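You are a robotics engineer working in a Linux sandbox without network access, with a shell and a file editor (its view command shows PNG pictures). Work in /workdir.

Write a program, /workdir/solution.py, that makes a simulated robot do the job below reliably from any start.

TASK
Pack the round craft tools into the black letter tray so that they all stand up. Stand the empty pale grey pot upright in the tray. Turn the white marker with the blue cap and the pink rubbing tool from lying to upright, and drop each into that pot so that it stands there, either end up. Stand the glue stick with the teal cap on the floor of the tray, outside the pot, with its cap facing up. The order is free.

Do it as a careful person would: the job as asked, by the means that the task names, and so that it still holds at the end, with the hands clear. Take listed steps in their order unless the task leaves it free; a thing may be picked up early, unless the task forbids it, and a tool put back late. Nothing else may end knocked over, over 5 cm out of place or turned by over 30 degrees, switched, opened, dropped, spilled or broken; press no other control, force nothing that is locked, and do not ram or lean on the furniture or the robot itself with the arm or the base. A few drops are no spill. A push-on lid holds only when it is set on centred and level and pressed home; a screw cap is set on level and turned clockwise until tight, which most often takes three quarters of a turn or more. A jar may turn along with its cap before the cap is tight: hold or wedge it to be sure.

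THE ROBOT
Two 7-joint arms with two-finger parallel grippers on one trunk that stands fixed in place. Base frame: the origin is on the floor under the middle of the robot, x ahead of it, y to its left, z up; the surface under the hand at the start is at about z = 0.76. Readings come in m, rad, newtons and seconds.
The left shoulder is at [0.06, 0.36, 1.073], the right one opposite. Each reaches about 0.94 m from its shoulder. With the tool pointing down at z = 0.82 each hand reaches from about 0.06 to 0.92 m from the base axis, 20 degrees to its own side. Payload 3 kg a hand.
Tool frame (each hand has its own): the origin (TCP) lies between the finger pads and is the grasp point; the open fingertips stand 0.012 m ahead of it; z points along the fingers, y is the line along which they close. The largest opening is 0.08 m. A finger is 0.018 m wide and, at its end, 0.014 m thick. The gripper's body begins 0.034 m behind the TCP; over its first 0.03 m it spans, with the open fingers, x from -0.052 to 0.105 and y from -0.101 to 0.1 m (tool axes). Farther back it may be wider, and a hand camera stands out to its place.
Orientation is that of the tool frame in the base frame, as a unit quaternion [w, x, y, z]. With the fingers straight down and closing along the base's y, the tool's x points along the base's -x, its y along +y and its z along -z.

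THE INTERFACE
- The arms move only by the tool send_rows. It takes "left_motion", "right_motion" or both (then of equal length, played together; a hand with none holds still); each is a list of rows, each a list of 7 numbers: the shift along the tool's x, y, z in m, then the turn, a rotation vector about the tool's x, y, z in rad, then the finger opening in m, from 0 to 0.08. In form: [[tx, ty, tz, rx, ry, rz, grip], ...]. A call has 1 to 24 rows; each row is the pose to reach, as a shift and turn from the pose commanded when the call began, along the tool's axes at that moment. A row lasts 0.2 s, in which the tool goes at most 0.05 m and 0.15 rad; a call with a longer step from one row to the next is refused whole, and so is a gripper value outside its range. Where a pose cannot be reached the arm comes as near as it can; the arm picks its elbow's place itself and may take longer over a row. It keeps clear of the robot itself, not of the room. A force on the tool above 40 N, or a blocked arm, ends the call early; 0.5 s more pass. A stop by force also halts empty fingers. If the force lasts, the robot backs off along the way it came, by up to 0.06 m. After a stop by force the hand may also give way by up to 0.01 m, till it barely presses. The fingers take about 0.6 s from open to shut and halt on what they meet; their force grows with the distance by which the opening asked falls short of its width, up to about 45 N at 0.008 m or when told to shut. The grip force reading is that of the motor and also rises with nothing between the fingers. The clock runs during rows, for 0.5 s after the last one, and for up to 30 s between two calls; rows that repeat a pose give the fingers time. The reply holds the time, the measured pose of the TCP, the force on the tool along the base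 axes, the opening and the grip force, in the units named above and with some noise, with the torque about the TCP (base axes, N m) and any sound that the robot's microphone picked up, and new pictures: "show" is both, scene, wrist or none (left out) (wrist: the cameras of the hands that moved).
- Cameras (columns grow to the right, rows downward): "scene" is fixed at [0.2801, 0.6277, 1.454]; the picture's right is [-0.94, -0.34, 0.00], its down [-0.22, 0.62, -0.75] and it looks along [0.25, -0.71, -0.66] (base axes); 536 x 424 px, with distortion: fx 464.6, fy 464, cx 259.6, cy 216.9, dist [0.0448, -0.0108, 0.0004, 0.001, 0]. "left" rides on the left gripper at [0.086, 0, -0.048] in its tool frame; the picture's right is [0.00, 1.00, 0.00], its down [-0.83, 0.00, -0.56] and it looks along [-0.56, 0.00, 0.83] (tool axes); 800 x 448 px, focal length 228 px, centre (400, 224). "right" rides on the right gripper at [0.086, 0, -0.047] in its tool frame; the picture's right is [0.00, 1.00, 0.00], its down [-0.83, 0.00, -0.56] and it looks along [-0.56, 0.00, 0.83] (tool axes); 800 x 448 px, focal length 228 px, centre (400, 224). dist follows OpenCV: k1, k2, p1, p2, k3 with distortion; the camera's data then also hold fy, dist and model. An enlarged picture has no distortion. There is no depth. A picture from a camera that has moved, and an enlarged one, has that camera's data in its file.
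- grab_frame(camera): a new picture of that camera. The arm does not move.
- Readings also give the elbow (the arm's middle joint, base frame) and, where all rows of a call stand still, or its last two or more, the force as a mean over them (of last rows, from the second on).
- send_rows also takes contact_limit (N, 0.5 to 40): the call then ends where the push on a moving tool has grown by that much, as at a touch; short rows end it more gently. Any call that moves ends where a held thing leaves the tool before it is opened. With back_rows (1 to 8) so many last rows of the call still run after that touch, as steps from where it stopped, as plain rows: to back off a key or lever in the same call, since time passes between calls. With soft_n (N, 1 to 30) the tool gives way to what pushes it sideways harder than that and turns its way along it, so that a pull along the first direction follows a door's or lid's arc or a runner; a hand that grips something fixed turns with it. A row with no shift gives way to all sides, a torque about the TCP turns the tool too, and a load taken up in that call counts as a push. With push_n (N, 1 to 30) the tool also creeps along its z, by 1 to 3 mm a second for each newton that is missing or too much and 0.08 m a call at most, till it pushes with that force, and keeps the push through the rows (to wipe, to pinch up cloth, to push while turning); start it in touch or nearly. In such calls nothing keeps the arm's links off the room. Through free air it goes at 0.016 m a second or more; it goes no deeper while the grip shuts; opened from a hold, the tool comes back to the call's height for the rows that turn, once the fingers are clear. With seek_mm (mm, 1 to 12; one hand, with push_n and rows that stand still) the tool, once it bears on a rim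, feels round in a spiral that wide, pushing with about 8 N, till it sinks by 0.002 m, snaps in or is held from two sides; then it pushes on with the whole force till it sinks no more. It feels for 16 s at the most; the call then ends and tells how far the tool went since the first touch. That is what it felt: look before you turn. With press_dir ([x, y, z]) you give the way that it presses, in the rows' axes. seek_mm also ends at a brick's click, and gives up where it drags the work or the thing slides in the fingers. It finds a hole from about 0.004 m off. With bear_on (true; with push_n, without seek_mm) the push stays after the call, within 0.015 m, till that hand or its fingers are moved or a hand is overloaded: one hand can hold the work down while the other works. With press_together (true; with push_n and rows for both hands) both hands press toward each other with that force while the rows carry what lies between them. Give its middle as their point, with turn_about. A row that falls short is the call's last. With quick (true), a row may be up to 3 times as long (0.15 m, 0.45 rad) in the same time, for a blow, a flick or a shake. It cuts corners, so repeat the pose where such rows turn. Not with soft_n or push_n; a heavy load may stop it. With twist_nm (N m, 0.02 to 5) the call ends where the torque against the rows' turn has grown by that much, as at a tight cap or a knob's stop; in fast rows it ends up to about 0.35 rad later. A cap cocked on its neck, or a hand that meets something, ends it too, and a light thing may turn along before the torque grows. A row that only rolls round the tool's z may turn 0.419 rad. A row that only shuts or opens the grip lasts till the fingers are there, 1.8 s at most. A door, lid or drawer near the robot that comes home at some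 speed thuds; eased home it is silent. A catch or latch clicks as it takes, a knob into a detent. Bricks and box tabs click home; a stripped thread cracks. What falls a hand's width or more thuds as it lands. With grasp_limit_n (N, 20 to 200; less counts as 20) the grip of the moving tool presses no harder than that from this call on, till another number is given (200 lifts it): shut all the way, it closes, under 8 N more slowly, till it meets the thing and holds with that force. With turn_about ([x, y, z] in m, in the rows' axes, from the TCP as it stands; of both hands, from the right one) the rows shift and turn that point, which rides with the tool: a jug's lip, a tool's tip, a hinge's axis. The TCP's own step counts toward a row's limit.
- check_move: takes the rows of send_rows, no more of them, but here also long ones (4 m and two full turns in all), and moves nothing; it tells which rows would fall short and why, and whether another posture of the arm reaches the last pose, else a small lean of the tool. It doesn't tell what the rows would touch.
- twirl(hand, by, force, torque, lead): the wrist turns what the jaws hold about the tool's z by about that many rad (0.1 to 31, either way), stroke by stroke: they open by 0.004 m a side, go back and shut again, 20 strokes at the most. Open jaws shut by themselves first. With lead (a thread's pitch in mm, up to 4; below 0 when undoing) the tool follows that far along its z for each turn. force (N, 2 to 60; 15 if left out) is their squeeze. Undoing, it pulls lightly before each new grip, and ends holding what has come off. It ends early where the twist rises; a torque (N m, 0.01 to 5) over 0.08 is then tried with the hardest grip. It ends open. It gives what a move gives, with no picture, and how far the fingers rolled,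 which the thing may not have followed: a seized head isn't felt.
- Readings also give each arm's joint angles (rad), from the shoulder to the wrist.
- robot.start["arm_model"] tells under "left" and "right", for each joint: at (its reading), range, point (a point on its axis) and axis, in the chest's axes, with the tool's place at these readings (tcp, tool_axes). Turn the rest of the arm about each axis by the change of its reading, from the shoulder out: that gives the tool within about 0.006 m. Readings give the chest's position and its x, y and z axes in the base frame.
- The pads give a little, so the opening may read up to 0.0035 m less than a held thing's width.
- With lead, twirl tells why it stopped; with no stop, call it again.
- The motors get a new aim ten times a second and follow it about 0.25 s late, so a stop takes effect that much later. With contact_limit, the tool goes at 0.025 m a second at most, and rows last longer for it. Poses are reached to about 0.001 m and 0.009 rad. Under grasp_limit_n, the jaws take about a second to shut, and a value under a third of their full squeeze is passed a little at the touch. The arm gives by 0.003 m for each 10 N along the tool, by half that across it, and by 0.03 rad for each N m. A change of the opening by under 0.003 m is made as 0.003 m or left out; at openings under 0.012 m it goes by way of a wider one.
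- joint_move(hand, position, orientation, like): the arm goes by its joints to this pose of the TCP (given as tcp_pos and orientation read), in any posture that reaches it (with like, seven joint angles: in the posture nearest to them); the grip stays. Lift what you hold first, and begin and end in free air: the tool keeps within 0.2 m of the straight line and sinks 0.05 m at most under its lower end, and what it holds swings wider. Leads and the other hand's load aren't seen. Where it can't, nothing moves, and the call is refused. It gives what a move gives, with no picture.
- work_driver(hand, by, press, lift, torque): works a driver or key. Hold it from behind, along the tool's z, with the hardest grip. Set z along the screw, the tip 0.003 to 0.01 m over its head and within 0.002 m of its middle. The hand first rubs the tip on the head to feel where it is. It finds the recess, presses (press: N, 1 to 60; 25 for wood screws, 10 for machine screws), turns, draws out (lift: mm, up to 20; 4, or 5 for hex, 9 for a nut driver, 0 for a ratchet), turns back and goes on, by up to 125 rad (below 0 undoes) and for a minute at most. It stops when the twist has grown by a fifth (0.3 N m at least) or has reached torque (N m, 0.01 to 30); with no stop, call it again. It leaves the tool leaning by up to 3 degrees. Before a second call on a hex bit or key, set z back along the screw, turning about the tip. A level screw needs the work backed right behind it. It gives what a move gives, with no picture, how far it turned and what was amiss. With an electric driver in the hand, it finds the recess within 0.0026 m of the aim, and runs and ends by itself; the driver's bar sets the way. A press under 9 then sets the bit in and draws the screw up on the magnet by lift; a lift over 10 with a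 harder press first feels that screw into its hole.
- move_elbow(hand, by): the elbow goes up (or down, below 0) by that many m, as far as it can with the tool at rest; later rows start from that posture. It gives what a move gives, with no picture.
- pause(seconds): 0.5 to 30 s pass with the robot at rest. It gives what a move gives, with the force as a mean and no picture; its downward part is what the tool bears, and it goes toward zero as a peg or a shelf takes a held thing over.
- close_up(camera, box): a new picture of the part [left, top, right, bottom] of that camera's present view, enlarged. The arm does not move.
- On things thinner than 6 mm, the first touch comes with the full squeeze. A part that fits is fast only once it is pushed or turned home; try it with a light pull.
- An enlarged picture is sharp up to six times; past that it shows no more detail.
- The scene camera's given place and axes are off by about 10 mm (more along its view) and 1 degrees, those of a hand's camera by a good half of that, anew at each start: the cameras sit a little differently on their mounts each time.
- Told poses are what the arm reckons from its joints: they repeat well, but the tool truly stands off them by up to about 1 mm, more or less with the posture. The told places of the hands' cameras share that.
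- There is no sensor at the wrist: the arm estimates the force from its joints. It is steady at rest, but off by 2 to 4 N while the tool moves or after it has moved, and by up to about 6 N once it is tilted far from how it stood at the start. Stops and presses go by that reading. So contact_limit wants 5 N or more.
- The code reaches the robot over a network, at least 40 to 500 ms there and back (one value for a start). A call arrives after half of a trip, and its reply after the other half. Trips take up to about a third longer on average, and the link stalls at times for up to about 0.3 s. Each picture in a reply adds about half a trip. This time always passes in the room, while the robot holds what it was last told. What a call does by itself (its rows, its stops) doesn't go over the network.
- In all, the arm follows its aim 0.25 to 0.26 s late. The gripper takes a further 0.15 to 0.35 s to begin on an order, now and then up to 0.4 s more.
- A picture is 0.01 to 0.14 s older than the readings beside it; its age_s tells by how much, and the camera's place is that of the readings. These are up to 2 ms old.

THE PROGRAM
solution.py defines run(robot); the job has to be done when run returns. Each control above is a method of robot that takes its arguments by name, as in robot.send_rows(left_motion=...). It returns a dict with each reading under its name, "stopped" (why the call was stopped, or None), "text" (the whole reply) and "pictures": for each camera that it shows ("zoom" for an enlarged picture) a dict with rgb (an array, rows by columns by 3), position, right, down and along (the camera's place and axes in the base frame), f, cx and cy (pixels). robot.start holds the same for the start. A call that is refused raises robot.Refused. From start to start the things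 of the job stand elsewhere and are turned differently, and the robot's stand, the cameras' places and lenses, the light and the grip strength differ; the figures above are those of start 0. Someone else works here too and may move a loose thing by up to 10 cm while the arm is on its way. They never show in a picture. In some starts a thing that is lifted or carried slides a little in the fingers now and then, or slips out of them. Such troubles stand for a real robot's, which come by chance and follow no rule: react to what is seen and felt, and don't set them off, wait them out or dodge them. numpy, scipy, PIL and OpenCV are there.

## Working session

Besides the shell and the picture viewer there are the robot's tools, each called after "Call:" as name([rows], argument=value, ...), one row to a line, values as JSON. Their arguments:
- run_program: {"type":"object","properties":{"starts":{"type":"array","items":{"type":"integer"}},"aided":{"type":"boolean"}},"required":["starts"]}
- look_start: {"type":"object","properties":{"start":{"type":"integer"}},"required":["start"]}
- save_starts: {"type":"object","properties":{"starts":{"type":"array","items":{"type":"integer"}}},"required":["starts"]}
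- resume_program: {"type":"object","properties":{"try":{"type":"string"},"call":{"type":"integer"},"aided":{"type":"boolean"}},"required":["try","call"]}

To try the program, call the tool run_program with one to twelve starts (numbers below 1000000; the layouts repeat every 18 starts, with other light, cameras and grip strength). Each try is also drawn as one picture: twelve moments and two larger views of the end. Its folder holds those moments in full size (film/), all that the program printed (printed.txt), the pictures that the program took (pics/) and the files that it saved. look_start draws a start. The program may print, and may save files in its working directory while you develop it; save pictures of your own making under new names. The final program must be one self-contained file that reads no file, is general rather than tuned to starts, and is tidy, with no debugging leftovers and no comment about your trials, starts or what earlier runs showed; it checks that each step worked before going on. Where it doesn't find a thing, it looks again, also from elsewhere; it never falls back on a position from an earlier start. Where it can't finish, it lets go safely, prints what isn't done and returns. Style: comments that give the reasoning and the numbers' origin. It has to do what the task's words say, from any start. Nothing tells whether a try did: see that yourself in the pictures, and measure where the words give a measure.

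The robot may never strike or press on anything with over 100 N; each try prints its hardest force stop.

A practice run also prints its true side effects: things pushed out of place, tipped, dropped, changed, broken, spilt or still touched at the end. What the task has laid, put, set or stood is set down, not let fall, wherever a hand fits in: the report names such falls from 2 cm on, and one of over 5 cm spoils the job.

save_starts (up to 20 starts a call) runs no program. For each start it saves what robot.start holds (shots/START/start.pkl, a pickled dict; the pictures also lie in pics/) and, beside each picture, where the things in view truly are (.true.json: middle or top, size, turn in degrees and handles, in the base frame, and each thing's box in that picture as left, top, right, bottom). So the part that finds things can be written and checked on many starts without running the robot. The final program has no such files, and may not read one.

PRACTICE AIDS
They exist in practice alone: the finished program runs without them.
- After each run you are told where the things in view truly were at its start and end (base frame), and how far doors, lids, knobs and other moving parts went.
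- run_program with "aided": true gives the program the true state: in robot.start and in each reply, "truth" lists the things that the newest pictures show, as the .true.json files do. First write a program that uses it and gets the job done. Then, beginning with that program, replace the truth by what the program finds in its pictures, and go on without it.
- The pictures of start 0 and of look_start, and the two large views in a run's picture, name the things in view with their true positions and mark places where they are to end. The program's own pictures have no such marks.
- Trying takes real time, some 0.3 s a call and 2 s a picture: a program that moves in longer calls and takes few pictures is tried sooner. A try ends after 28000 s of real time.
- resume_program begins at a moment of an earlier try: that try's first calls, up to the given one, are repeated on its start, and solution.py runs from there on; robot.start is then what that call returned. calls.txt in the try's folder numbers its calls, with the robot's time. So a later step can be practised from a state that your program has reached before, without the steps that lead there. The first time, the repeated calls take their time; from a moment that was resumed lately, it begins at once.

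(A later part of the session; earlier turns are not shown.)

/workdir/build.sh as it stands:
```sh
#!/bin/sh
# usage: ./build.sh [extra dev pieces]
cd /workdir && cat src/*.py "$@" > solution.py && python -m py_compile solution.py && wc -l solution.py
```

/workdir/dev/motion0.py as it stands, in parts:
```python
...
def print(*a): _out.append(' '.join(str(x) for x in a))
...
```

Call:
run_program(starts=[192,193,194,195,196,197,210,211,212,213,214,215])

```text
start 192: the program ran to its end; ended at 437 s after 216 calls; force stops 0; side effects: none; picture: runs/021_start192/film.png
truly, at the start (base frame, m): brush pot middle [0.551, 0.157, 0.807], turned 32.0 degrees; tray top [0.522, -0.381, 0.764], turned -178.0 degrees; marker pen middle [0.445, 0.32, 0.769], turned 67.0 degrees; burnisher middle [0.819, 0.078, 0.772], turned -140.0 degrees; glue stick middle [0.416, 0.066, 0.808], turned 23.0 degrees; letter tray middle [0.522, -0.381, 0.792], turned -178.0 degrees; glue gun switch middle [0.735, -0.44, 0.792], slid to 0.0 (shut 0.0, open 0.008); hot glue gun middle [0.77, -0.405, 0.775], turned -90.0 degrees; glue gun trigger middle [0.77, -0.408, 0.775], slid to -0.0 (shut 0.0, open 0.012); loaded glue stick middle [0.735, -0.473, 0.776], slid to 0.0 (shut 0.0, open 0.05); silicone glue mat middle [0.775, -0.42, 0.761], turned -88.0 degrees; small leaf transfer middle [0.832, -0.194, 0.76], its own corners [[0.796, -0.188, 0.76], [0.819, -0.205, 0.76], [0.846, -0.204, 0.76], [0.868, -0.186, 0.76]], 100% lying open; white backing board middle [0.783, 0.268, 0.761], turned -77.0 degrees; bare wood plaque middle [0.76, 0.47, 0.766], turned -87.0 degrees
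truly, at the end (base frame, m): brush pot middle [0.52, -0.303, 0.811], turned 48.0 degrees; tray top [0.522, -0.381, 0.764], turned -177.0 degrees; marker pen middle [0.538, -0.31, 0.835], turned -47.0 degrees; burnisher middle [0.513, -0.322, 0.826], turned -121.0 degrees; glue stick middle [0.54, -0.421, 0.812], turned 22.0 degrees
truly, parts that move: glue gun switch slides from 0 (shut) to 8 (open) mm: 0 at the start, 0 to 0 on the way, 0 at the end; glue gun trigger slides from 0 (shut) to 12 (open) mm: -0 at the start, -0 to -0 on the way, -0 at the end; loaded glue stick slides from 0 (shut) to 50 (open) mm: 0 at the start, 0 to 0 on the way, 0 at the end
All four things stand in the tray.

start 193: the program ran to its end; ended at 342 s after 160 calls; force stops 0; side effects: none; picture: runs/021_start193/film.png
truly, at the start (base frame, m): brush pot middle [0.599, -0.004, 0.807], turned -153.0 degrees; tray top [0.476, -0.262, 0.764], turned -25.0 degrees; marker pen middle [0.468, 0.039, 0.769], turned -69.0 degrees; burnisher middle [0.769, 0.078, 0.772], turned -140.0 degrees; glue stick middle [0.375, 0.031, 0.808], turned 44.0 degrees; letter tray middle [0.476, -0.262, 0.792], turned -25.0 degrees; glue gun switch middle [0.685, -0.44, 0.792], slid to 0.0 (shut 0.0, open 0.008); hot glue gun middle [0.72, -0.405, 0.775], turned -90.0 degrees; glue gun trigger middle [0.72, -0.408, 0.775], slid to -0.0 (shut 0.0, open 0.012); loaded glue stick middle [0.685, -0.473, 0.776], slid to 0.0 (shut 0.0, open 0.05); silicone glue mat middle [0.725, -0.42, 0.761], turned -88.0 degrees; small leaf transfer middle [0.782, -0.194, 0.76], its own corners [[0.746, -0.188, 0.76], [0.769, -0.205, 0.76], [0.796, -0.204, 0.76], [0.818, -0.186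, 0.76]], 100% lying open
truly, at the end (base frame, m): brush pot middle [0.535, -0.209, 0.811], turned -150.0 degrees; tray top [0.476, -0.262, 0.764], turned -25.0 degrees; marker pen middle [0.538, -0.191, 0.835], turned 147.0 degrees; burnisher middle [0.527, -0.223, 0.827], turned -138.0 degrees; glue stick middle [0.442, -0.285, 0.812], turned 44.0 degrees
truly, parts that move: glue gun switch slides from 0 (shut) to 8 (open) mm: 0 at the start, 0 to 0 on the way, 0 at the end; glue gun trigger slides from 0 (shut) to 12 (open) mm: -0 at the start, -0 to -0 on the way, -0 at the end; loaded glue stick slides from 0 (shut) to 50 (open) mm: 0 at the start, 0 to 0 on the way, 0 at the end
All four things stand in the tray.

start 194: the program ran to its end; ended at 346 s after 160 calls; force stops 0; side effects: none; picture: runs/021_start194/film.png
truly, at the start (base frame, m): brush pot middle [0.548, 0.026, 0.807], turned -123.0 degrees; tray top [0.53, -0.273, 0.764], turned -180.0 degrees; marker pen middle [0.505, 0.37, 0.769], turned -175.0 degrees; burnisher middle [0.769, 0.128, 0.772], turned -140.0 degrees; glue stick middle [0.577, 0.144, 0.808], turned -30.0 degrees; white backing board middle [0.733, 0.318, 0.761], turned -77.0 degrees; spent backing paper middle [0.762, 0.284, 0.763], its own corners [[0.734, 0.298, 0.763], [0.732, 0.272, 0.763], [0.79, 0.275, 0.763], [0.792, 0.291, 0.763]], 100% lying open; letter tray middle [0.53, -0.273, 0.792], turned -180.0 degrees; printout middle [0.801, 0.354, 0.763], its own corners [[0.741, 0.429, 0.763], [0.744, 0.277, 0.763], [0.86, 0.279, 0.763], [0.857, 0.431, 0.761]], 100% lying open; bare wood plaque middle [0.71, 0.52, 0.766], turned -87.0 degrees; olive sprig transfer middle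 [0.79, 0.163, 0.767], its own corners [[0.79, 0.176, 0.767], [0.754, 0.147, 0.767], [0.823, 0.161, 0.767], [0.828, 0.18, 0.767]], 100% lying open
truly, at the end (base frame, m): brush pot middle [0.515, -0.206, 0.811], turned -125.0 degrees; tray top [0.53, -0.273, 0.764], turned -180.0 degrees; marker pen middle [0.527, -0.188, 0.835], turned 153.0 degrees; burnisher middle [0.501, -0.224, 0.824], turned -133.0 degrees; glue stick middle [0.54, -0.33, 0.812], turned -30.0 degrees; old wood plaque middle [0.7, 0.715, 0.766], turned -94.0 degrees
truly, parts that move: glue gun switch slides from 0 (shut) to 8 (open) mm: 0 at the start, 0 to 0 on the way, 0 at the end; glue gun trigger slides from 0 (shut) to 12 (open) mm: -0 at the start, -0 to -0 on the way, -0 at the end; loaded glue stick slides from 0 (shut) to 50 (open) mm: 0 at the start, 0 to 0 on the way, 0 at the end
All four things stand in the tray.

start 195: the program ran to its end; ended at 423 s after 186 calls; force stops 0; side effects: none; picture: runs/021_start195/film.png
truly, at the start (base frame, m): brush pot middle [0.597, -0.047, 0.807], turned -129.0 degrees; tray top [0.476, -0.318, 0.764], turned -95.0 degrees; marker pen middle [0.477, 0.297, 0.769], turned 0.0 degrees; burnisher middle [0.769, 0.078, 0.772], turned -140.0 degrees; glue stick middle [0.462, -0.164, 0.808], turned -78.0 degrees; glue gun switch middle [0.685, -0.44, 0.792], slid to 0.0 (shut 0.0, open 0.008); letter tray middle [0.476, -0.318, 0.792], turned -95.0 degrees; hot glue gun middle [0.72, -0.405, 0.775], turned -90.0 degrees; white backing board middle [0.733, 0.268, 0.761], turned -77.0 degrees; glue gun trigger middle [0.72, -0.408, 0.775], slid to -0.0 (shut 0.0, open 0.012); loaded glue stick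 middle [0.685, -0.473, 0.776], slid to 0.0 (shut 0.0, open 0.05); spent backing paper middle [0.762, 0.234, 0.763], its own corners [[0.734, 0.248, 0.763], [0.732, 0.222, 0.763], [0.79, 0.225, 0.763], [0.792, 0.241, 0.763]], 100% lying open; silicone glue mat middle [0.725, -0.42, 0.761], turned -88.0 degrees; printout middle [0.801, 0.304, 0.763], its own corners [[0.741, 0.379, 0.763], [0.744, 0.227, 0.763], [0.86, 0.229, 0.763], [0.857, 0.381, 0.761]], 100% lying open; olive sprig transfer middle [0.79, 0.113, 0.767], its own corners [[0.79, 0.126, 0.767], [0.754, 0.097, 0.767], [0.823, 0.111, 0.767], [0.828, 0.13, 0.767]], 100% lying open; bare wood plaque middle [0.71, 0.47, 0.766], turned -87.0 degrees
truly, at the end (base frame, m): brush pot middle [0.55, -0.294, 0.811], turned -129.0 degrees; tray top [0.476, -0.318, 0.764], turned -95.0 degrees; marker pen middle [0.548, -0.273, 0.835], turned -153.0 degrees; burnisher middle [0.551, -0.315, 0.826], turned -105.0 degrees; glue stick middle [0.427, -0.31, 0.812], turned -29.0 degrees
truly, parts that move: glue gun switch slides from 0 (shut) to 8 (open) mm: 0 at the start, 0 to 0 on the way, 0 at the end; glue gun trigger slides from 0 (shut) to 12 (open) mm: -0 at the start, -0 to -0 on the way, -0 at the end; loaded glue stick slides from 0 (shut) to 50 (open) mm: 0 at the start, 0 to 0 on the way, 0 at the end
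All four things stand in the tray.

start 196: the program ran to its end; ended at 314 s after 160 calls; force stops 0; side effects: none; picture: runs/021_start196/film.png
truly, at the start (base frame, m): brush pot middle [0.629, 0.143, 0.807], turned 140.0 degrees; tray top [0.524, -0.311, 0.764], turned 179.0 degrees; marker pen middle [0.53, 0.4, 0.769], turned -56.0 degrees; burnisher middle [0.819, 0.128, 0.772], turned -140.0 degrees; glue stick middle [0.544, 0.063, 0.808], turned 86.0 degrees; white backing board middle [0.783, 0.318, 0.761], turned -77.0 degrees; spent backing paper middle [0.812, 0.284, 0.763], its own corners [[0.784, 0.298, 0.763], [0.782, 0.272, 0.763], [0.84, 0.274, 0.763], [0.842, 0.29, 0.763]], 100% lying open; printout middle [0.851, 0.354, 0.763], its own corners [[0.791, 0.429, 0.763], [0.794, 0.277, 0.763], [0.91, 0.279, 0.763], [0.907, 0.431, 0.761]], 100% lying open; olive sprig transfer middle [0.84, 0.163, 0.767], its own corners [[0.84, 0.176, 0.767], [0.804, 0.147, 0.767], [0.874, 0.161, 0.767], [0.878, 0.18, 0.767]], 100% lying open; bare wood plaque middle [0.76, 0.52, 0.766], turned -87.0 degrees; letter tray middle [0.524, -0.311, 0.792], turned 179.0 degrees
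truly, at the end (base frame, m): brush pot middle [0.51, -0.245, 0.811], turned 143.0 degrees; tray top [0.524, -0.311, 0.764], turned 179.0 degrees; marker pen middle [0.491, -0.236, 0.835], turned -117.0 degrees; burnisher middle [0.503, -0.268, 0.825], turned -110.0 degrees; glue stick middle [0.55, -0.354, 0.812], turned 81.0 degrees
truly, parts that move: glue gun trigger slides from 0 (shut) to 12 (open) mm: -0 at the start, -0 to -0 on the way, -0 at the end; glue gun switch slides from 0 (shut) to 8 (open) mm: 0 at the start, 0 to 0 on the way, 0 at the end; loaded glue stick slides from 0 (shut) to 50 (open) mm: 0 at the start, 0 to 0 on the way, 0 at the end
All four things stand in the tray.

start 197: the program ran to its end; ended at 361 s after 182 calls; force stops 0; side effects: none; picture: runs/021_start197/film.png
truly, at the start (base frame, m): brush pot middle [0.432, -0.023, 0.807], turned -91.0 degrees; tray top [0.39, -0.269, 0.764], turned -8.0 degrees; marker pen middle [0.383, 0.197, 0.769], turned 120.0 degrees; burnisher middle [0.719, 0.078, 0.772], turned -140.0 degrees; glue stick middle [0.511, 0.121, 0.808], turned -16.0 degrees; letter tray middle [0.39, -0.269, 0.792], turned -8.0 degrees; white backing board middle [0.683, 0.268, 0.761], turned -77.0 degrees; spent backing paper middle [0.712, 0.234, 0.763], its own corners [[0.684, 0.248, 0.763], [0.682, 0.222, 0.763], [0.74, 0.225, 0.763], [0.742, 0.241, 0.763]], 100% lying open; printout middle [0.751, 0.304, 0.763], its own corners [[0.691, 0.379, 0.763], [0.694, 0.227, 0.763], [0.81, 0.229, 0.763], [0.807, 0.381, 0.761]], 100% lying open; small leaf transfer middle [0.732, -0.194, 0.76], its own corners [[0.696, -0.188, 0.76], [0.719, -0.205, 0.76], [0.746, -0.204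, 0.76], [0.768, -0.186, 0.76]], 100% lying open; glue gun switch middle [0.635, -0.44, 0.792], slid to 0.0 (shut 0.0, open 0.008); bare wood plaque middle [0.66, 0.47, 0.766], turned -87.0 degrees; lid middle [0.86, 0.4, 0.839], turned -100.0 degrees; olive sprig transfer middle [0.74, 0.113, 0.767], its own corners [[0.74, 0.126, 0.767], [0.704, 0.097, 0.767], [0.773, 0.111, 0.767], [0.778, 0.13, 0.767]], 100% lying open; glue gun trigger middle [0.67, -0.408, 0.775], slid to -0.0 (shut 0.0, open 0.012); hot glue gun middle [0.67, -0.405, 0.775], turned -90.0 degrees
truly, at the end (base frame, m): brush pot middle [0.41, -0.202, 0.811], turned -94.0 degrees; tray top [0.39, -0.269, 0.764], turned -8.0 degrees; marker pen middle [0.413, -0.181, 0.835], turned 168.0 degrees; burnisher middle [0.402, -0.216, 0.827], turned -135.0 degrees; glue stick middle [0.4, -0.331, 0.812], turned -16.0 degrees; old wood plaque middle [0.65, 0.665, 0.766], turned -94.0 degrees
truly, parts that move: glue gun switch slides from 0 (shut) to 8 (open) mm: 0 at the start, 0 to 0 on the way, 0 at the end; glue gun trigger slides from 0 (shut) to 12 (open) mm: -0 at the start, -0 to -0 on the way, -0 at the end; loaded glue stick slides from 0 (shut) to 50 (open) mm: 0 at the start, 0 to 0 on the way, 0 at the end
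All four things stand in the tray.

start 210: the program ran to its end; ended at 461 s after 213 calls; force stops 0; side effects: none; picture: runs/021_start210/film.png
truly, at the start (base frame, m): brush pot middle [0.551, 0.157, 0.807], turned 32.0 degrees; tray top [0.522, -0.381, 0.764], turned -178.0 degrees; marker pen middle [0.445, 0.32, 0.769], turned 67.0 degrees; burnisher middle [0.819, 0.078, 0.772], turned -140.0 degrees; glue stick middle [0.416, 0.066, 0.808], turned 23.0 degrees; letter tray middle [0.522, -0.381, 0.792], turned -178.0 degrees; glue gun switch middle [0.735, -0.44, 0.792], slid to 0.0 (shut 0.0, open 0.008); hot glue gun middle [0.77, -0.405, 0.775], turned -90.0 degrees; glue gun trigger middle [0.77, -0.408, 0.775], slid to -0.0 (shut 0.0, open 0.012); loaded glue stick middle [0.735, -0.473, 0.776], slid to 0.0 (shut 0.0, open 0.05); silicone glue mat middle [0.775, -0.42, 0.761], turned -88.0 degrees; small leaf transfer middle [0.832, -0.194, 0.76], its own corners [[0.796, -0.188, 0.76], [0.819, -0.205, 0.76], [0.846, -0.204, 0.76], [0.868, -0.186, 0.76]], 100% lying open; white backing board middle [0.783, 0.268, 0.761], turned -77.0 degrees; large leaf transfer middle [0.886, -0.215, 0.76], its own corners [[0.869, -0.19, 0.76], [0.854, -0.215, 0.76], [0.901, -0.242, 0.76], [0.921, -0.216, 0.76]], 100% lying open; spent backing paper middle [0.812, 0.234, 0.763], its own corners [[0.784, 0.248, 0.763], [0.782, 0.222, 0.763], [0.84, 0.225, 0.763], [0.842, 0.241, 0.763]], 100% lying open
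truly, at the end (base frame, m): brush pot middle [0.52, -0.309, 0.811], turned 65.0 degrees; tray top [0.522, -0.381, 0.764], turned -177.0 degrees; marker pen middle [0.538, -0.318, 0.835], turned -161.0 degrees; burnisher middle [0.51, -0.325, 0.828], turned -107.0 degrees; glue stick middle [0.54, -0.434, 0.812], turned 18.0 degrees
truly, parts that move: glue gun switch slides from 0 (shut) to 8 (open) mm: 0 at the start, 0 to 0 on the way, 0 at the end; glue gun trigger slides from 0 (shut) to 12 (open) mm: -0 at the start, -0 to -0 on the way, -0 at the end; loaded glue stick slides from 0 (shut) to 50 (open) mm: 0 at the start, 0 to 0 on the way, 0 at the end
All four things stand in the tray.

start 211: the program ran to its end; ended at 291 s after 156 calls; force stops 0; side effects: none; picture: runs/021_start211/film.png
truly, at the start (base frame, m): brush pot middle [0.599, -0.004, 0.807], turned -153.0 degrees; tray top [0.476, -0.262, 0.764], turned -25.0 degrees; marker pen middle [0.468, 0.039, 0.769], turned -69.0 degrees; burnisher middle [0.769, 0.078, 0.772], turned -140.0 degrees; glue stick middle [0.375, 0.031, 0.808], turned 44.0 degrees; letter tray middle [0.476, -0.262, 0.792], turned -25.0 degrees; glue gun switch middle [0.685, -0.44, 0.792], slid to 0.0 (shut 0.0, open 0.008); hot glue gun middle [0.72, -0.405, 0.775], turned -90.0 degrees; glue gun trigger middle [0.72, -0.408, 0.775], slid to -0.0 (shut 0.0, open 0.012); loaded glue stick middle [0.685, -0.473, 0.776], slid to 0.0 (shut 0.0, open 0.05); white backing board middle [0.733, 0.268, 0.761], turned -77.0 degrees; silicone glue mat middle [0.725, -0.42, 0.761], turned -88.0 degrees; spent backing paper middle [0.762, 0.234, 0.763], its own corners [[0.734, 0.248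, 0.763], [0.732, 0.222, 0.763], [0.79, 0.224, 0.763], [0.792, 0.24, 0.763]], 100% lying open
truly, at the end (base frame, m): brush pot middle [0.483, -0.186, 0.811], turned -154.0 degrees; tray top [0.476, -0.262, 0.764], turned -25.0 degrees; marker pen middle [0.492, -0.171, 0.835], turned 144.0 degrees; burnisher middle [0.476, -0.203, 0.827], turned -130.0 degrees; glue stick middle [0.567, -0.2, 0.812], turned 49.0 degrees
truly, parts that move: glue gun switch slides from 0 (shut) to 8 (open) mm: 0 at the start, 0 to 0 on the way, 0 at the end; glue gun trigger slides from 0 (shut) to 12 (open) mm: -0 at the start, -0 to -0 on the way, -0 at the end; loaded glue stick slides from 0 (shut) to 50 (open) mm: 0 at the start, 0 to 0 on the way, 0 at the end
All four things stand in the tray.

start 212: the program ran to its end; ended at 358 s after 180 calls; force stops 0; side effects: none; picture: runs/021_start212/film.png
truly, at the start (base frame, m): brush pot middle [0.548, 0.026, 0.807], turned -123.0 degrees; tray top [0.53, -0.273, 0.764], turned -180.0 degrees; marker pen middle [0.505, 0.37, 0.769], turned -175.0 degrees; burnisher middle [0.769, 0.128, 0.772], turned -140.0 degrees; glue stick middle [0.577, 0.144, 0.808], turned -30.0 degrees; letter tray middle [0.53, -0.273, 0.792], turned -180.0 degrees; white backing board middle [0.733, 0.318, 0.761], turned -77.0 degrees; spent backing paper middle [0.762, 0.284, 0.763], its own corners [[0.734, 0.298, 0.763], [0.732, 0.272, 0.763], [0.79, 0.275, 0.763], [0.792, 0.291, 0.763]], 100% lying open
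truly, at the end (base frame, m): brush pot middle [0.515, -0.206, 0.811], turned -125.0 degrees; tray top [0.53, -0.273, 0.764], turned -180.0 degrees; marker pen middle [0.503, -0.193, 0.835], turned -138.0 degrees; burnisher middle [0.51, -0.224, 0.825], turned -123.0 degrees; glue stick middle [0.554, -0.326, 0.812], turned -35.0 degrees
truly, parts that move: glue gun switch slides from 0 (shut) to 8 (open) mm: 0 at the start, 0 to 0 on the way, 0 at the end; glue gun trigger slides from 0 (shut) to 12 (open) mm: -0 at the start, -0 to -0 on the way, -0 at the end; loaded glue stick slides from 0 (shut) to 50 (open) mm: 0 at the start, 0 to 0 on the way, 0 at the end
All four things stand in the tray.

start 213: the program ran to its end; ended at 372 s after 164 calls; force stops 0; side effects: none; picture: runs/021_start213/film.png
truly, at the start (base frame, m): brush pot middle [0.597, -0.047, 0.807], turned -129.0 degrees; tray top [0.476, -0.318, 0.764], turned -95.0 degrees; marker pen middle [0.477, 0.297, 0.769], turned 0.0 degrees; burnisher middle [0.769, 0.078, 0.772], turned -140.0 degrees; glue stick middle [0.462, -0.164, 0.808], turned -78.0 degrees; letter tray middle [0.476, -0.318, 0.792], turned -95.0 degrees; white backing board middle [0.733, 0.268, 0.761], turned -77.0 degrees; spent backing paper middle [0.762, 0.234, 0.763], its own corners [[0.734, 0.248, 0.763], [0.732, 0.222, 0.763], [0.79, 0.225, 0.763], [0.792, 0.241, 0.763]], 100% lying open; olive sprig transfer middle [0.79, 0.113, 0.767], its own corners [[0.79, 0.126, 0.767], [0.754, 0.097, 0.767], [0.823, 0.111, 0.767], [0.828, 0.13, 0.767]], 100% lying open
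truly, at the end (base frame, m): brush pot middle [0.529, -0.295, 0.811], turned -131.0 degrees; tray top [0.476, -0.318, 0.764], turned -95.0 degrees; marker pen middle [0.511, -0.285, 0.835], turned -115.0 degrees; burnisher middle [0.519, -0.306, 0.826], turned -138.0 degrees; glue stick middle [0.411, -0.291, 0.812], turned -44.0 degrees
truly, parts that move: glue gun trigger slides from 0 (shut) to 12 (open) mm: -0 at the start, -0 to -0 on the way, -0 at the end; loaded glue stick slides from 0 (shut) to 50 (open) mm: 0 at the start, 0 to 0 on the way, 0 at the end; glue gun switch slides from 0 (shut) to 8 (open) mm: 0 at the start, 0 to 0 on the way, 0 at the end
All four things stand in the tray.

start 214: the program ran to its end; ended at 423 s after 178 calls; force stops 0; side effects: none; picture: runs/021_start214/film.png
truly, at the start (base frame, m): brush pot middle [0.629, 0.143, 0.807], turned 140.0 degrees; tray top [0.524, -0.311, 0.764], turned 179.0 degrees; marker pen middle [0.53, 0.4, 0.769], turned -56.0 degrees; burnisher middle [0.819, 0.128, 0.772], turned -140.0 degrees; glue stick middle [0.544, 0.063, 0.808], turned 86.0 degrees; white backing board middle [0.783, 0.318, 0.761], turned -77.0 degrees; spent backing paper middle [0.812, 0.284, 0.763], its own corners [[0.784, 0.298, 0.763], [0.782, 0.272, 0.763], [0.84, 0.274, 0.763], [0.842, 0.29, 0.763]], 100% lying open; bare wood plaque middle [0.76, 0.52, 0.766], turned -87.0 degrees; letter tray middle [0.524, -0.311, 0.792], turned 179.0 degrees; printout middle [0.851, 0.354, 0.763], its own corners [[0.791, 0.429, 0.763], [0.794, 0.277, 0.763], [0.91, 0.279, 0.763], [0.907, 0.431, 0.761]], 100% lying open; glue gun switch middle [0.735, -0.39, 0.792], slid to 0.0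 (shut 0.0, open 0.008); glue gun trigger middle [0.77, -0.358, 0.775], slid to -0.0 (shut 0.0, open 0.012); hot glue gun middle [0.77, -0.355, 0.775], turned -90.0 degrees
truly, at the end (base frame, m): brush pot middle [0.494, -0.241, 0.811], turned 136.0 degrees; tray top [0.524, -0.311, 0.764], turned 179.0 degrees; marker pen middle [0.511, -0.25, 0.835], turned -117.0 degrees; burnisher middle [0.482, -0.261, 0.824], turned -125.0 degrees; glue stick middle [0.58, -0.215, 0.812], turned 96.0 degrees
truly, parts that move: glue gun switch slides from 0 (shut) to 8 (open) mm: 0 at the start, 0 to 0 on the way, 0 at the end; glue gun trigger slides from 0 (shut) to 12 (open) mm: -0 at the start, -0 to -0 on the way, -0 at the end; loaded glue stick slides from 0 (shut) to 50 (open) mm: 0 at the start, 0 to 0 on the way, 0 at the end
All four things stand in the tray.

start 215: the program ran to its end; ended at 520 s after 244 calls; force stops 0; side effects: none; picture: runs/021_start215/film.png
truly, at the start (base frame, m): brush pot middle [0.432, -0.023, 0.807], turned -91.0 degrees; tray top [0.39, -0.269, 0.764], turned -8.0 degrees; marker pen middle [0.383, 0.197, 0.769], turned 120.0 degrees; burnisher middle [0.719, 0.078, 0.772], turned -140.0 degrees; glue stick middle [0.511, 0.121, 0.808], turned -16.0 degrees; white backing board middle [0.683, 0.268, 0.761], turned -77.0 degrees; spent backing paper middle [0.712, 0.234, 0.763], its own corners [[0.684, 0.248, 0.763], [0.682, 0.222, 0.763], [0.74, 0.225, 0.763], [0.742, 0.241, 0.763]], 100% lying open; glue gun switch middle [0.635, -0.44, 0.792], slid to 0.0 (shut 0.0, open 0.008); olive sprig transfer middle [0.74, 0.113, 0.767], its own corners [[0.74, 0.126, 0.767], [0.704, 0.097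, 0.767], [0.773, 0.111, 0.767], [0.778, 0.13, 0.767]], 100% lying open; glue gun trigger middle [0.67, -0.408, 0.775], slid to -0.0 (shut 0.0, open 0.012); printout middle [0.751, 0.304, 0.763], its own corners [[0.691, 0.379, 0.763], [0.694, 0.227, 0.763], [0.81, 0.229, 0.763], [0.807, 0.381, 0.761]], 100% lying open; letter tray middle [0.39, -0.269, 0.792], turned -8.0 degrees; hot glue gun middle [0.67, -0.405, 0.775], turned -90.0 degrees; small leaf transfer middle [0.732, -0.194, 0.76], its own corners [[0.696, -0.188, 0.76], [0.719, -0.205, 0.76], [0.746, -0.204, 0.76], [0.768, -0.186, 0.76]], 100% lying open; silicone glue mat middle [0.675, -0.42, 0.761], turned -88.0 degrees; loaded glue stick middle [0.635, -0.473, 0.776], slid to 0.0 (shut 0.0, open 0.05)
truly, at the end (base frame, m): brush pot middle [0.429, -0.202, 0.811], turned -91.0 degrees; tray top [0.39, -0.269, 0.764], turned -8.0 degrees; marker pen middle [0.417, -0.217, 0.835], turned 170.0 degrees; burnisher middle [0.41, -0.207, 0.826], turned -180.0 degrees; glue stick middle [0.396, -0.327, 0.812], turned -18.0 degrees
truly, parts that move: glue gun switch slides from 0 (shut) to 8 (open) mm: 0 at the start, 0 to 0 on the way, 0 at the end; glue gun trigger slides from 0 (shut) to 12 (open) mm: -0 at the start, -0 to -0 on the way, -0 at the end; loaded glue stick slides from 0 (shut) to 50 (open) mm: 0 at the start, 0 to 0 on the way, 0 at the end
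All four things stand in the tray.
```

```bash
cd /workdir && cp solution.py dev/good_v2.py && grep -v -E "^[0-9]+ [0-9.]+ s (send_rows|grab_frame|joint_move)$" runs/020_start180/calls.txt | head; sed -i 's/^DROP_P = .*/DROP_P = [.55, .15, .15, .15]/' dev/drop.py && ./build.sh dev/trace.py dev/drop.py
```

```text
1789 solution.py
```

Call:
run_program(starts=[140,141,143,144,146,148], aided=true)

```text
start 140: the program ran to its end; ended at 1162 s after 573 calls; force stops 0; side effects: none; picture: runs/022_start140/film.png
truly, at the start (base frame, m): brush pot middle [0.548, 0.026, 0.807], turned -123.0 degrees; tray top [0.53, -0.273, 0.764], turned -180.0 degrees; marker pen middle [0.505, 0.37, 0.769], turned -175.0 degrees; burnisher middle [0.769, 0.128, 0.772], turned -140.0 degrees; glue stick middle [0.577, 0.144, 0.808], turned -30.0 degrees; letter tray middle [0.53, -0.273, 0.792], turned -180.0 degrees; glue gun switch middle [0.685, -0.39, 0.792], slid to 0.0 (shut 0.0, open 0.008); hot glue gun middle [0.72, -0.355, 0.775], turned -90.0 degrees; glue gun trigger middle [0.72, -0.358, 0.775], slid to -0.0 (shut 0.0, open 0.012); loaded glue stick middle [0.685, -0.423, 0.776], slid to 0.0 (shut 0.0, open 0.05); silicone glue mat middle [0.725, -0.37, 0.761], turned -88.0 degrees; small leaf transfer middle [0.782, -0.144, 0.76], its own corners [[0.746, -0.139, 0.76], [0.769, -0.155, 0.76], [0.796, -0.154, 0.76], [0.818, -0.136, 0.76]], 100% lying open; white backing board middle [0.733, 0.318, 0.761], turned -77.0 degrees; spent backing paper middle [0.762, 0.284, 0.763], its own corners [[0.734, 0.298, 0.763], [0.732, 0.272, 0.763], [0.79, 0.274, 0.763], [0.792, 0.29, 0.763]], 100% lying open; large leaf transfer middle [0.836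, -0.165, 0.76], its own corners [[0.819, -0.14, 0.76], [0.804, -0.165, 0.76], [0.851, -0.192, 0.76], [0.87, -0.167, 0.76]], 100% lying open; bare wood plaque middle [0.71, 0.52, 0.766], turned -87.0 degrees
truly, at the end (base frame, m): brush pot middle [0.516, -0.211, 0.811], turned -77.0 degrees; tray top [0.531, -0.273, 0.764], turned -180.0 degrees; marker pen middle [0.53, -0.221, 0.835], turned -78.0 degrees; burnisher middle [0.502, -0.232, 0.825], turned -123.0 degrees; glue stick middle [0.55, -0.332, 0.812], turned -31.0 degrees
truly, parts that move: glue gun switch slides from 0 (shut) to 8 (open) mm: 0 at the start, 0 to 0 on the way, 0 at the end; glue gun trigger slides from 0 (shut) to 12 (open) mm: -0 at the start, -0 to -0 on the way, -0 at the end; loaded glue stick slides from 0 (shut) to 50 (open) mm: 0 at the start, 0 to 0 on the way, 0 at the end
All four things stand in the tray.
tries [2, 1, 13, 2] cpu 221 lean [15, 2]

start 141: the program ran to its end; ended at 337 s after 179 calls; force stops 0; side effects: brush pot tipped; picture: runs/022_start141/film.png
truly, at the start (base frame, m): brush pot middle [0.597, -0.047, 0.807], turned -129.0 degrees; tray top [0.476, -0.318, 0.764], turned -95.0 degrees; marker pen middle [0.477, 0.297, 0.769], turned 0.0 degrees; burnisher middle [0.769, 0.078, 0.772], turned -140.0 degrees; glue stick middle [0.462, -0.164, 0.808], turned -79.0 degrees; letter tray middle [0.476, -0.318, 0.792], turned -95.0 degrees; white backing board middle [0.733, 0.268, 0.761], turned -77.0 degrees; spent backing paper middle [0.762, 0.234, 0.763], its own corners [[0.734, 0.248, 0.763], [0.732, 0.222, 0.763], [0.79, 0.224, 0.763], [0.792, 0.24, 0.763]], 100% lying open; olive sprig transfer middle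 [0.79, 0.113, 0.767], its own corners [[0.79, 0.126, 0.767], [0.754, 0.097, 0.767], [0.823, 0.111, 0.767], [0.828, 0.13, 0.767]], 100% lying open; glue gun switch middle [0.685, -0.44, 0.792], slid to 0.0 (shut 0.0, open 0.008); printout middle [0.801, 0.304, 0.763], its own corners [[0.741, 0.379, 0.763], [0.744, 0.227, 0.763], [0.86, 0.229, 0.763], [0.857, 0.381, 0.761]], 100% lying open
truly, at the end (base frame, m): brush pot middle [0.485, -0.304, 0.804], turned -13.0 degrees; tray top [0.476, -0.318, 0.764], turned -95.0 degrees; marker pen middle [0.477, 0.297, 0.769], turned 0.0 degrees; burnisher middle [0.769, 0.078, 0.772], turned -140.0 degrees; glue stick middle [0.406, -0.261, 0.812], turned -84.0 degrees; old wood plaque middle [0.7, 0.665, 0.766], turned -94.0 degrees
truly, parts that move: glue gun switch slides from 0 (shut) to 8 (open) mm: 0 at the start, 0 to 0 on the way, 0 at the end; glue gun trigger slides from 0 (shut) to 12 (open) mm: -0 at the start, -0 to -0 on the way, -0 at the end; loaded glue stick slides from 0 (shut) to 50 (open) mm: 0 at the start, 0 to 0 on the way, 0 at the end
Not standing in place: pot, rubbing tool, marker.
tries [21, 0, 0, 1] cpu 84 lean [84, 90]

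start 143: the program ran to its end; ended at 948 s after 501 calls; force stops 0; side effects: none; picture: runs/022_start143/film.png
truly, at the start (base frame, m): brush pot middle [0.432, -0.023, 0.807], turned -92.0 degrees; tray top [0.39, -0.269, 0.764], turned -8.0 degrees; marker pen middle [0.383, 0.197, 0.769], turned 119.0 degrees; burnisher middle [0.719, 0.078, 0.772], turned -140.0 degrees; glue stick middle [0.511, 0.121, 0.808], turned -16.0 degrees; glue gun switch middle [0.635, -0.44, 0.792], slid to 0.0 (shut 0.0, open 0.008); spent backing paper middle [0.712, 0.234, 0.763], its own corners [[0.684, 0.248, 0.763], [0.682, 0.222, 0.763], [0.74, 0.224, 0.763], [0.742, 0.24, 0.763]], 100% lying open; white backing board middle [0.683, 0.268, 0.761], turned -77.0 degrees; glue gun trigger middle [0.67, -0.408, 0.775], slid to -0.0 (shut 0.0, open 0.012); hot glue gun middle [0.67, -0.405, 0.775], turned -90.0 degrees; olive sprig transfer middle [0.74, 0.113, 0.767], its own corners [[0.74, 0.126, 0.767], [0.704, 0.097, 0.767], [0.773, 0.111, 0.767], [0.778, 0.13, 0.767]], 100% lying open; loaded glue stick middle [0.635, -0.473, 0.776], slid to 0.0 (shut 0.0, open 0.05); printout middle [0.751, 0.304, 0.763], its own corners [[0.691, 0.379, 0.763], [0.694, 0.227, 0.763], [0.81, 0.229, 0.763], [0.807, 0.381, 0.761]], 100% lying open; silicone glue mat middle [0.675, -0.42, 0.761], turned -88.0 degrees; lid middle [0.86, 0.4, 0.839], turned -100.0 degrees; small leaf transfer middle [0.732, -0.194, 0.76], its own corners [[0.696, -0.189, 0.76], [0.719, -0.205, 0.76], [0.746, -0.204, 0.76], [0.768, -0.186, 0.76]], 100% lying open
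truly, at the end (base frame, m): brush pot middle [0.43, -0.196, 0.811], turned -91.0 degrees; tray top [0.39, -0.269, 0.764], turned -8.0 degrees; marker pen middle [0.413, -0.189, 0.835], turned -159.0 degrees; burnisher middle [0.423, -0.219, 0.825], turned -121.0 degrees; glue stick middle [0.401, -0.321, 0.812], turned -20.0 degrees
truly, parts that move: glue gun switch slides from 0 (shut) to 8 (open) mm: 0 at the start, 0 to 0 on the way, 0 at the end; glue gun trigger slides from 0 (shut) to 12 (open) mm: -0 at the start, -0 to -0 on the way, -0 at the end; loaded glue stick slides from 0 (shut) to 50 (open) mm: 0 at the start, 0 to 0 on the way, 0 at the end
All four things stand in the tray.
tries [2, 7, 4, 1] cpu 142 lean [12, 2]

start 144: the program ran to its end; ended at 277 s after 135 calls; force stops 0; side effects: brush pot tipped; brush pot was dropped, not set down; picture: runs/022_start144/film.png
truly, at the start (base frame, m): brush pot middle [0.557, -0.006, 0.807], turned -121.0 degrees; tray top [0.511, -0.319, 0.764], turned 173.0 degrees; marker pen middle [0.583, 0.277, 0.769], turned -29.0 degrees; burnisher middle [0.819, 0.078, 0.772], turned -140.0 degrees; glue stick middle [0.454, 0.145, 0.808], turned -3.0 degrees; letter tray middle [0.511, -0.319, 0.792], turned 173.0 degrees; white backing board middle [0.783, 0.268, 0.761], turned -77.0 degrees; spent backing paper middle [0.812, 0.234, 0.763], its own corners [[0.784, 0.248, 0.763], [0.782, 0.222, 0.763], [0.84, 0.225, 0.763], [0.842, 0.241, 0.763]], 100% lying open
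truly, at the end (base frame, m): brush pot middle [0.51, -0.296, 0.804], turned -94.0 degrees; tray top [0.513, -0.319, 0.764], turned 173.0 degrees; marker pen middle [0.583, 0.277, 0.769], turned -29.0 degrees; burnisher middle [0.819, 0.078, 0.772], turned -140.0 degrees; glue stick middle [0.526, -0.214, 0.812], turned -4.0 degrees
truly, parts that move: glue gun switch slides from 0 (shut) to 8 (open) mm: 0 at the start, 0 to 0 on the way, 0 at the end; glue gun trigger slides from 0 (shut) to 12 (open) mm: -0 at the start, -0 to -0 on the way, -0 at the end; loaded glue stick slides from 0 (shut) to 50 (open) mm: 0 at the start, 0 to 0 on the way, 0 at the end
Not standing in place: pot, rubbing tool, marker.
tries [25, 0, 0, 1] cpu 62 lean [84, 90]

start 146: the program ran to its end; ended at 1280 s after 707 calls; force stops 0; side effects: none; picture: runs/022_start146/film.png
truly, at the start (base frame, m): brush pot middle [0.526, -0.001, 0.807], turned -177.0 degrees; tray top [0.491, -0.283, 0.764], turned 2.0 degrees; marker pen middle [0.532, 0.335, 0.769], turned 162.0 degrees; burnisher middle [0.769, 0.078, 0.772], turned -140.0 degrees; glue stick middle [0.565, 0.14, 0.808], turned -40.0 degrees; white backing board middle [0.733, 0.268, 0.761], turned -77.0 degrees; letter tray middle [0.491, -0.283, 0.792], turned 2.0 degrees; bare wood plaque middle [0.71, 0.47, 0.766], turned -87.0 degrees; spent backing paper middle [0.762, 0.234, 0.763], its own corners [[0.734, 0.248, 0.763], [0.732, 0.222, 0.763], [0.79, 0.225, 0.763], [0.792, 0.241, 0.763]], 100% lying open; printout middle [0.801, 0.304, 0.763], its own corners [[0.741, 0.379, 0.763], [0.744, 0.227, 0.763], [0.86, 0.229, 0.763], [0.857, 0.381, 0.761]], 100% lying open; glue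 gun switch middle [0.685, -0.44, 0.792], slid to 0.0 (shut 0.0, open 0.008); lid middle [0.91, 0.4, 0.839], turned -100.0 degrees; small leaf transfer middle [0.782, -0.194, 0.76], its own corners [[0.746, -0.188, 0.76], [0.769, -0.205, 0.76], [0.796, -0.204, 0.76], [0.818, -0.186, 0.76]], 100% lying open; glue gun trigger middle [0.72, -0.408, 0.775], slid to -0.0 (shut 0.0, open 0.012)
truly, at the end (base frame, m): brush pot middle [0.517, -0.214, 0.811], turned -149.0 degrees; tray top [0.491, -0.283, 0.764], turned 2.0 degrees; marker pen middle [0.499, -0.205, 0.835], turned 157.0 degrees; burnisher middle [0.517, -0.217, 0.818], turned 175.0 degrees; glue stick middle [0.516, -0.339, 0.812], turned -56.0 degrees; old wood plaque middle [0.7, 0.665, 0.766], turned -94.0 degrees
truly, parts that move: glue gun switch slides from 0 (shut) to 8 (open) mm: 0 at the start, 0 to 0 on the way, 0 at the end; glue gun trigger slides from 0 (shut) to 12 (open) mm: -0 at the start, -0 to -0 on the way, -0 at the end; loaded glue stick slides from 0 (shut) to 50 (open) mm: 0 at the start, 0 to 0 on the way, 0 at the end
All four things stand in the tray.
tries [3, 11, 9, 2] cpu 249 lean [33, 15]

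start 148: the program ran to its end; ended at 238 s after 130 calls; force stops 0; side effects: brush pot tipped; picture: runs/022_start148/film.png
truly, at the start (base frame, m): brush pot middle [0.536, 0.164, 0.807], turned 91.0 degrees; tray top [0.496, -0.41, 0.764], turned 17.0 degrees; marker pen middle [0.575, 0.277, 0.769], turned 132.0 degrees; burnisher middle [0.819, 0.028, 0.772], turned -140.0 degrees; glue stick middle [0.498, -0.045, 0.808], turned -81.0 degrees; letter tray middle [0.496, -0.41, 0.792], turned 17.0 degrees; white backing board middle [0.783, 0.218, 0.761], turned -77.0 degrees; spent backing paper middle [0.812, 0.184, 0.763], its own corners [[0.784, 0.198, 0.763], [0.782, 0.172, 0.763], [0.84, 0.174, 0.763], [0.842, 0.19, 0.763]], 100% lying open; bare wood plaque middle [0.76, 0.42, 0.766], turned -87.0 degrees; printout middle [0.851, 0.254, 0.763], its own corners [[0.791, 0.329, 0.763], [0.794, 0.177, 0.763], [0.91, 0.179, 0.763], [0.907, 0.331, 0.761]], 100% lying open
truly, at the end (base frame, m): brush pot middle [0.525, -0.438, 0.804], turned 67.0 degrees; tray top [0.496, -0.41, 0.764], turned 17.0 degrees; marker pen middle [0.575, 0.277, 0.769], turned 132.0 degrees; burnisher middle [0.819, 0.028, 0.772], turned -140.0 degrees; glue stick middle [0.511, -0.32, 0.812], turned -81.0 degrees; letter tray middle [0.496, -0.41, 0.792], turned 17.0 degrees
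truly, parts that move: glue gun trigger slides from 0 (shut) to 12 (open) mm: -0 at the start, -0 to -0 on the way, -0 at the end; glue gun switch slides from 0 (shut) to 8 (open) mm: 0 at the start, 0 to 0 on the way, 0 at the end; loaded glue stick slides from 0 (shut) to 50 (open) mm: 0 at the start, 0 to 0 on the way, 0 at the end
Not standing in place: pot, rubbing tool, marker.
tries [25, 0, 0, 1] cpu 59 lean [84, 90]
```

```bash
cd /workdir && cp dev/good_v2.py solution.py; for s in 141 144 148; do python dev/brief.py runs/022_start$s | head -22; done
```

```text
== runs/022_start141
 35.5 CHOOSE pot ('left', ([.564, -.066, .841, -1.047, . , .]), .029, .0)
 90.4 DROPPED pot
 109.7 NUDGE pot ('right', ([.605, -.361, .81 , -.172, . , .]), ([-.063, .011, -.]), np.False_)
 131.7 #20 track pot [.561 -.319 .803] tilt 86 yaw -99 sc .27 ERR [2 1 -1] tilt 90 z [.748, .861] was .23/.71
 150.6 NUDGE pot None
 150.6 ASIDE glue stick 5.0 s ('left', ([.462, -.163, .841, -1.571, . , .]), .048, .0)
 196.8 DELIVER aside True
 210.3 NUDGE pot None
 231.1 NUDGE pot None
 247.2 NUDGE pot None
 261.0 CHOOSE glue stick ('left', ([.504, -.01 , .842, -.698, . , .]), .048, .0)
== runs/022_start144
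 39.8 CHOOSE pot ('left', ([.556, .032, .842, -. , . , .]), .029, .0)
 96.8 DROPPED pot
 117.6 NUDGE pot None
 138.6 NUDGE pot None
 160.4 NUDGE pot None
 177.1 NUDGE pot None
 193.0 CHOOSE glue stick ('left', ([.453, .145, .842, -2.094, -.925, .]), .048, .05)
 219.4 #37 inhand d [-. -. -.] .0 glu [.455 .144 .839] tilt 0 yaw 66 sc .25 ERR [1 -1 0] tilt 0 z [.79, .887]
 225.9 #38 inhand d [1. . .] .0 glu [.525 -.216 .84] tilt 0 yaw -97 sc .20 ERR [0 -1 0] tilt 1 z [.791, .888]
== runs/022_start148
 36.6 CHOOSE pot ('right', ([.56 , .134, .842, .698, . , .]), .029, .0)
 94.3 DROPPED pot
 108.7 NUDGE pot None
 123.3 NUDGE pot None
 138.4 NUDGE pot None
 153.9 NUDGE pot None
 172.3 CHOOSE glue stick ('right', ([.498, -.045, .842, -. , . , .]), .048, .0)
```

```bash
cd /workdir && python - <<'E'
from PIL import Image
ims=[Image.open(f'runs/022_start{s}/film.png').crop((640,620,1280,980)) for s in (141,144,148)]
ims2=[Image.open(sorted(__import__('glob').glob(f'runs/022_start{s}/film/*'))[-1]) for s in (141,144,148)]
print(ims2[0].size)
W=Image.new('RGB',(1200,400))
for i,m in enumerate(ims2):
    w,h=m.size; W.paste(m.crop((int(.2*w),int(.45*h),int(.2*w)+int(.55*h),h)).resize((400,400),Image.LANCZOS),(400*i,0))
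W.save('/tmp/a.png')
E
cat dev/state.py
```

```text
(640, 400)
"""offline Job from a run's survey"""
exec(open('dev/off.py').read())
for f in sorted(glob.glob('src/[567]*.py')): exec(compile(open(f).read(),f,'exec'))
def job_of(d):
    L=pickle.load(open(d+'/log.pkl','rb'))
    class R: start=L[-1][2]
    j=Job(R); V=log_views(d)[:10]
    for k in (TRAY,)+ORDER: j.identify(k,V)
    j.table=TableMap(V,list(j.things.values())); return j
def show(c): return c and (c[0].name,c[1].pose.round(2).tolist(),round(float(c[1].cost),2))
```

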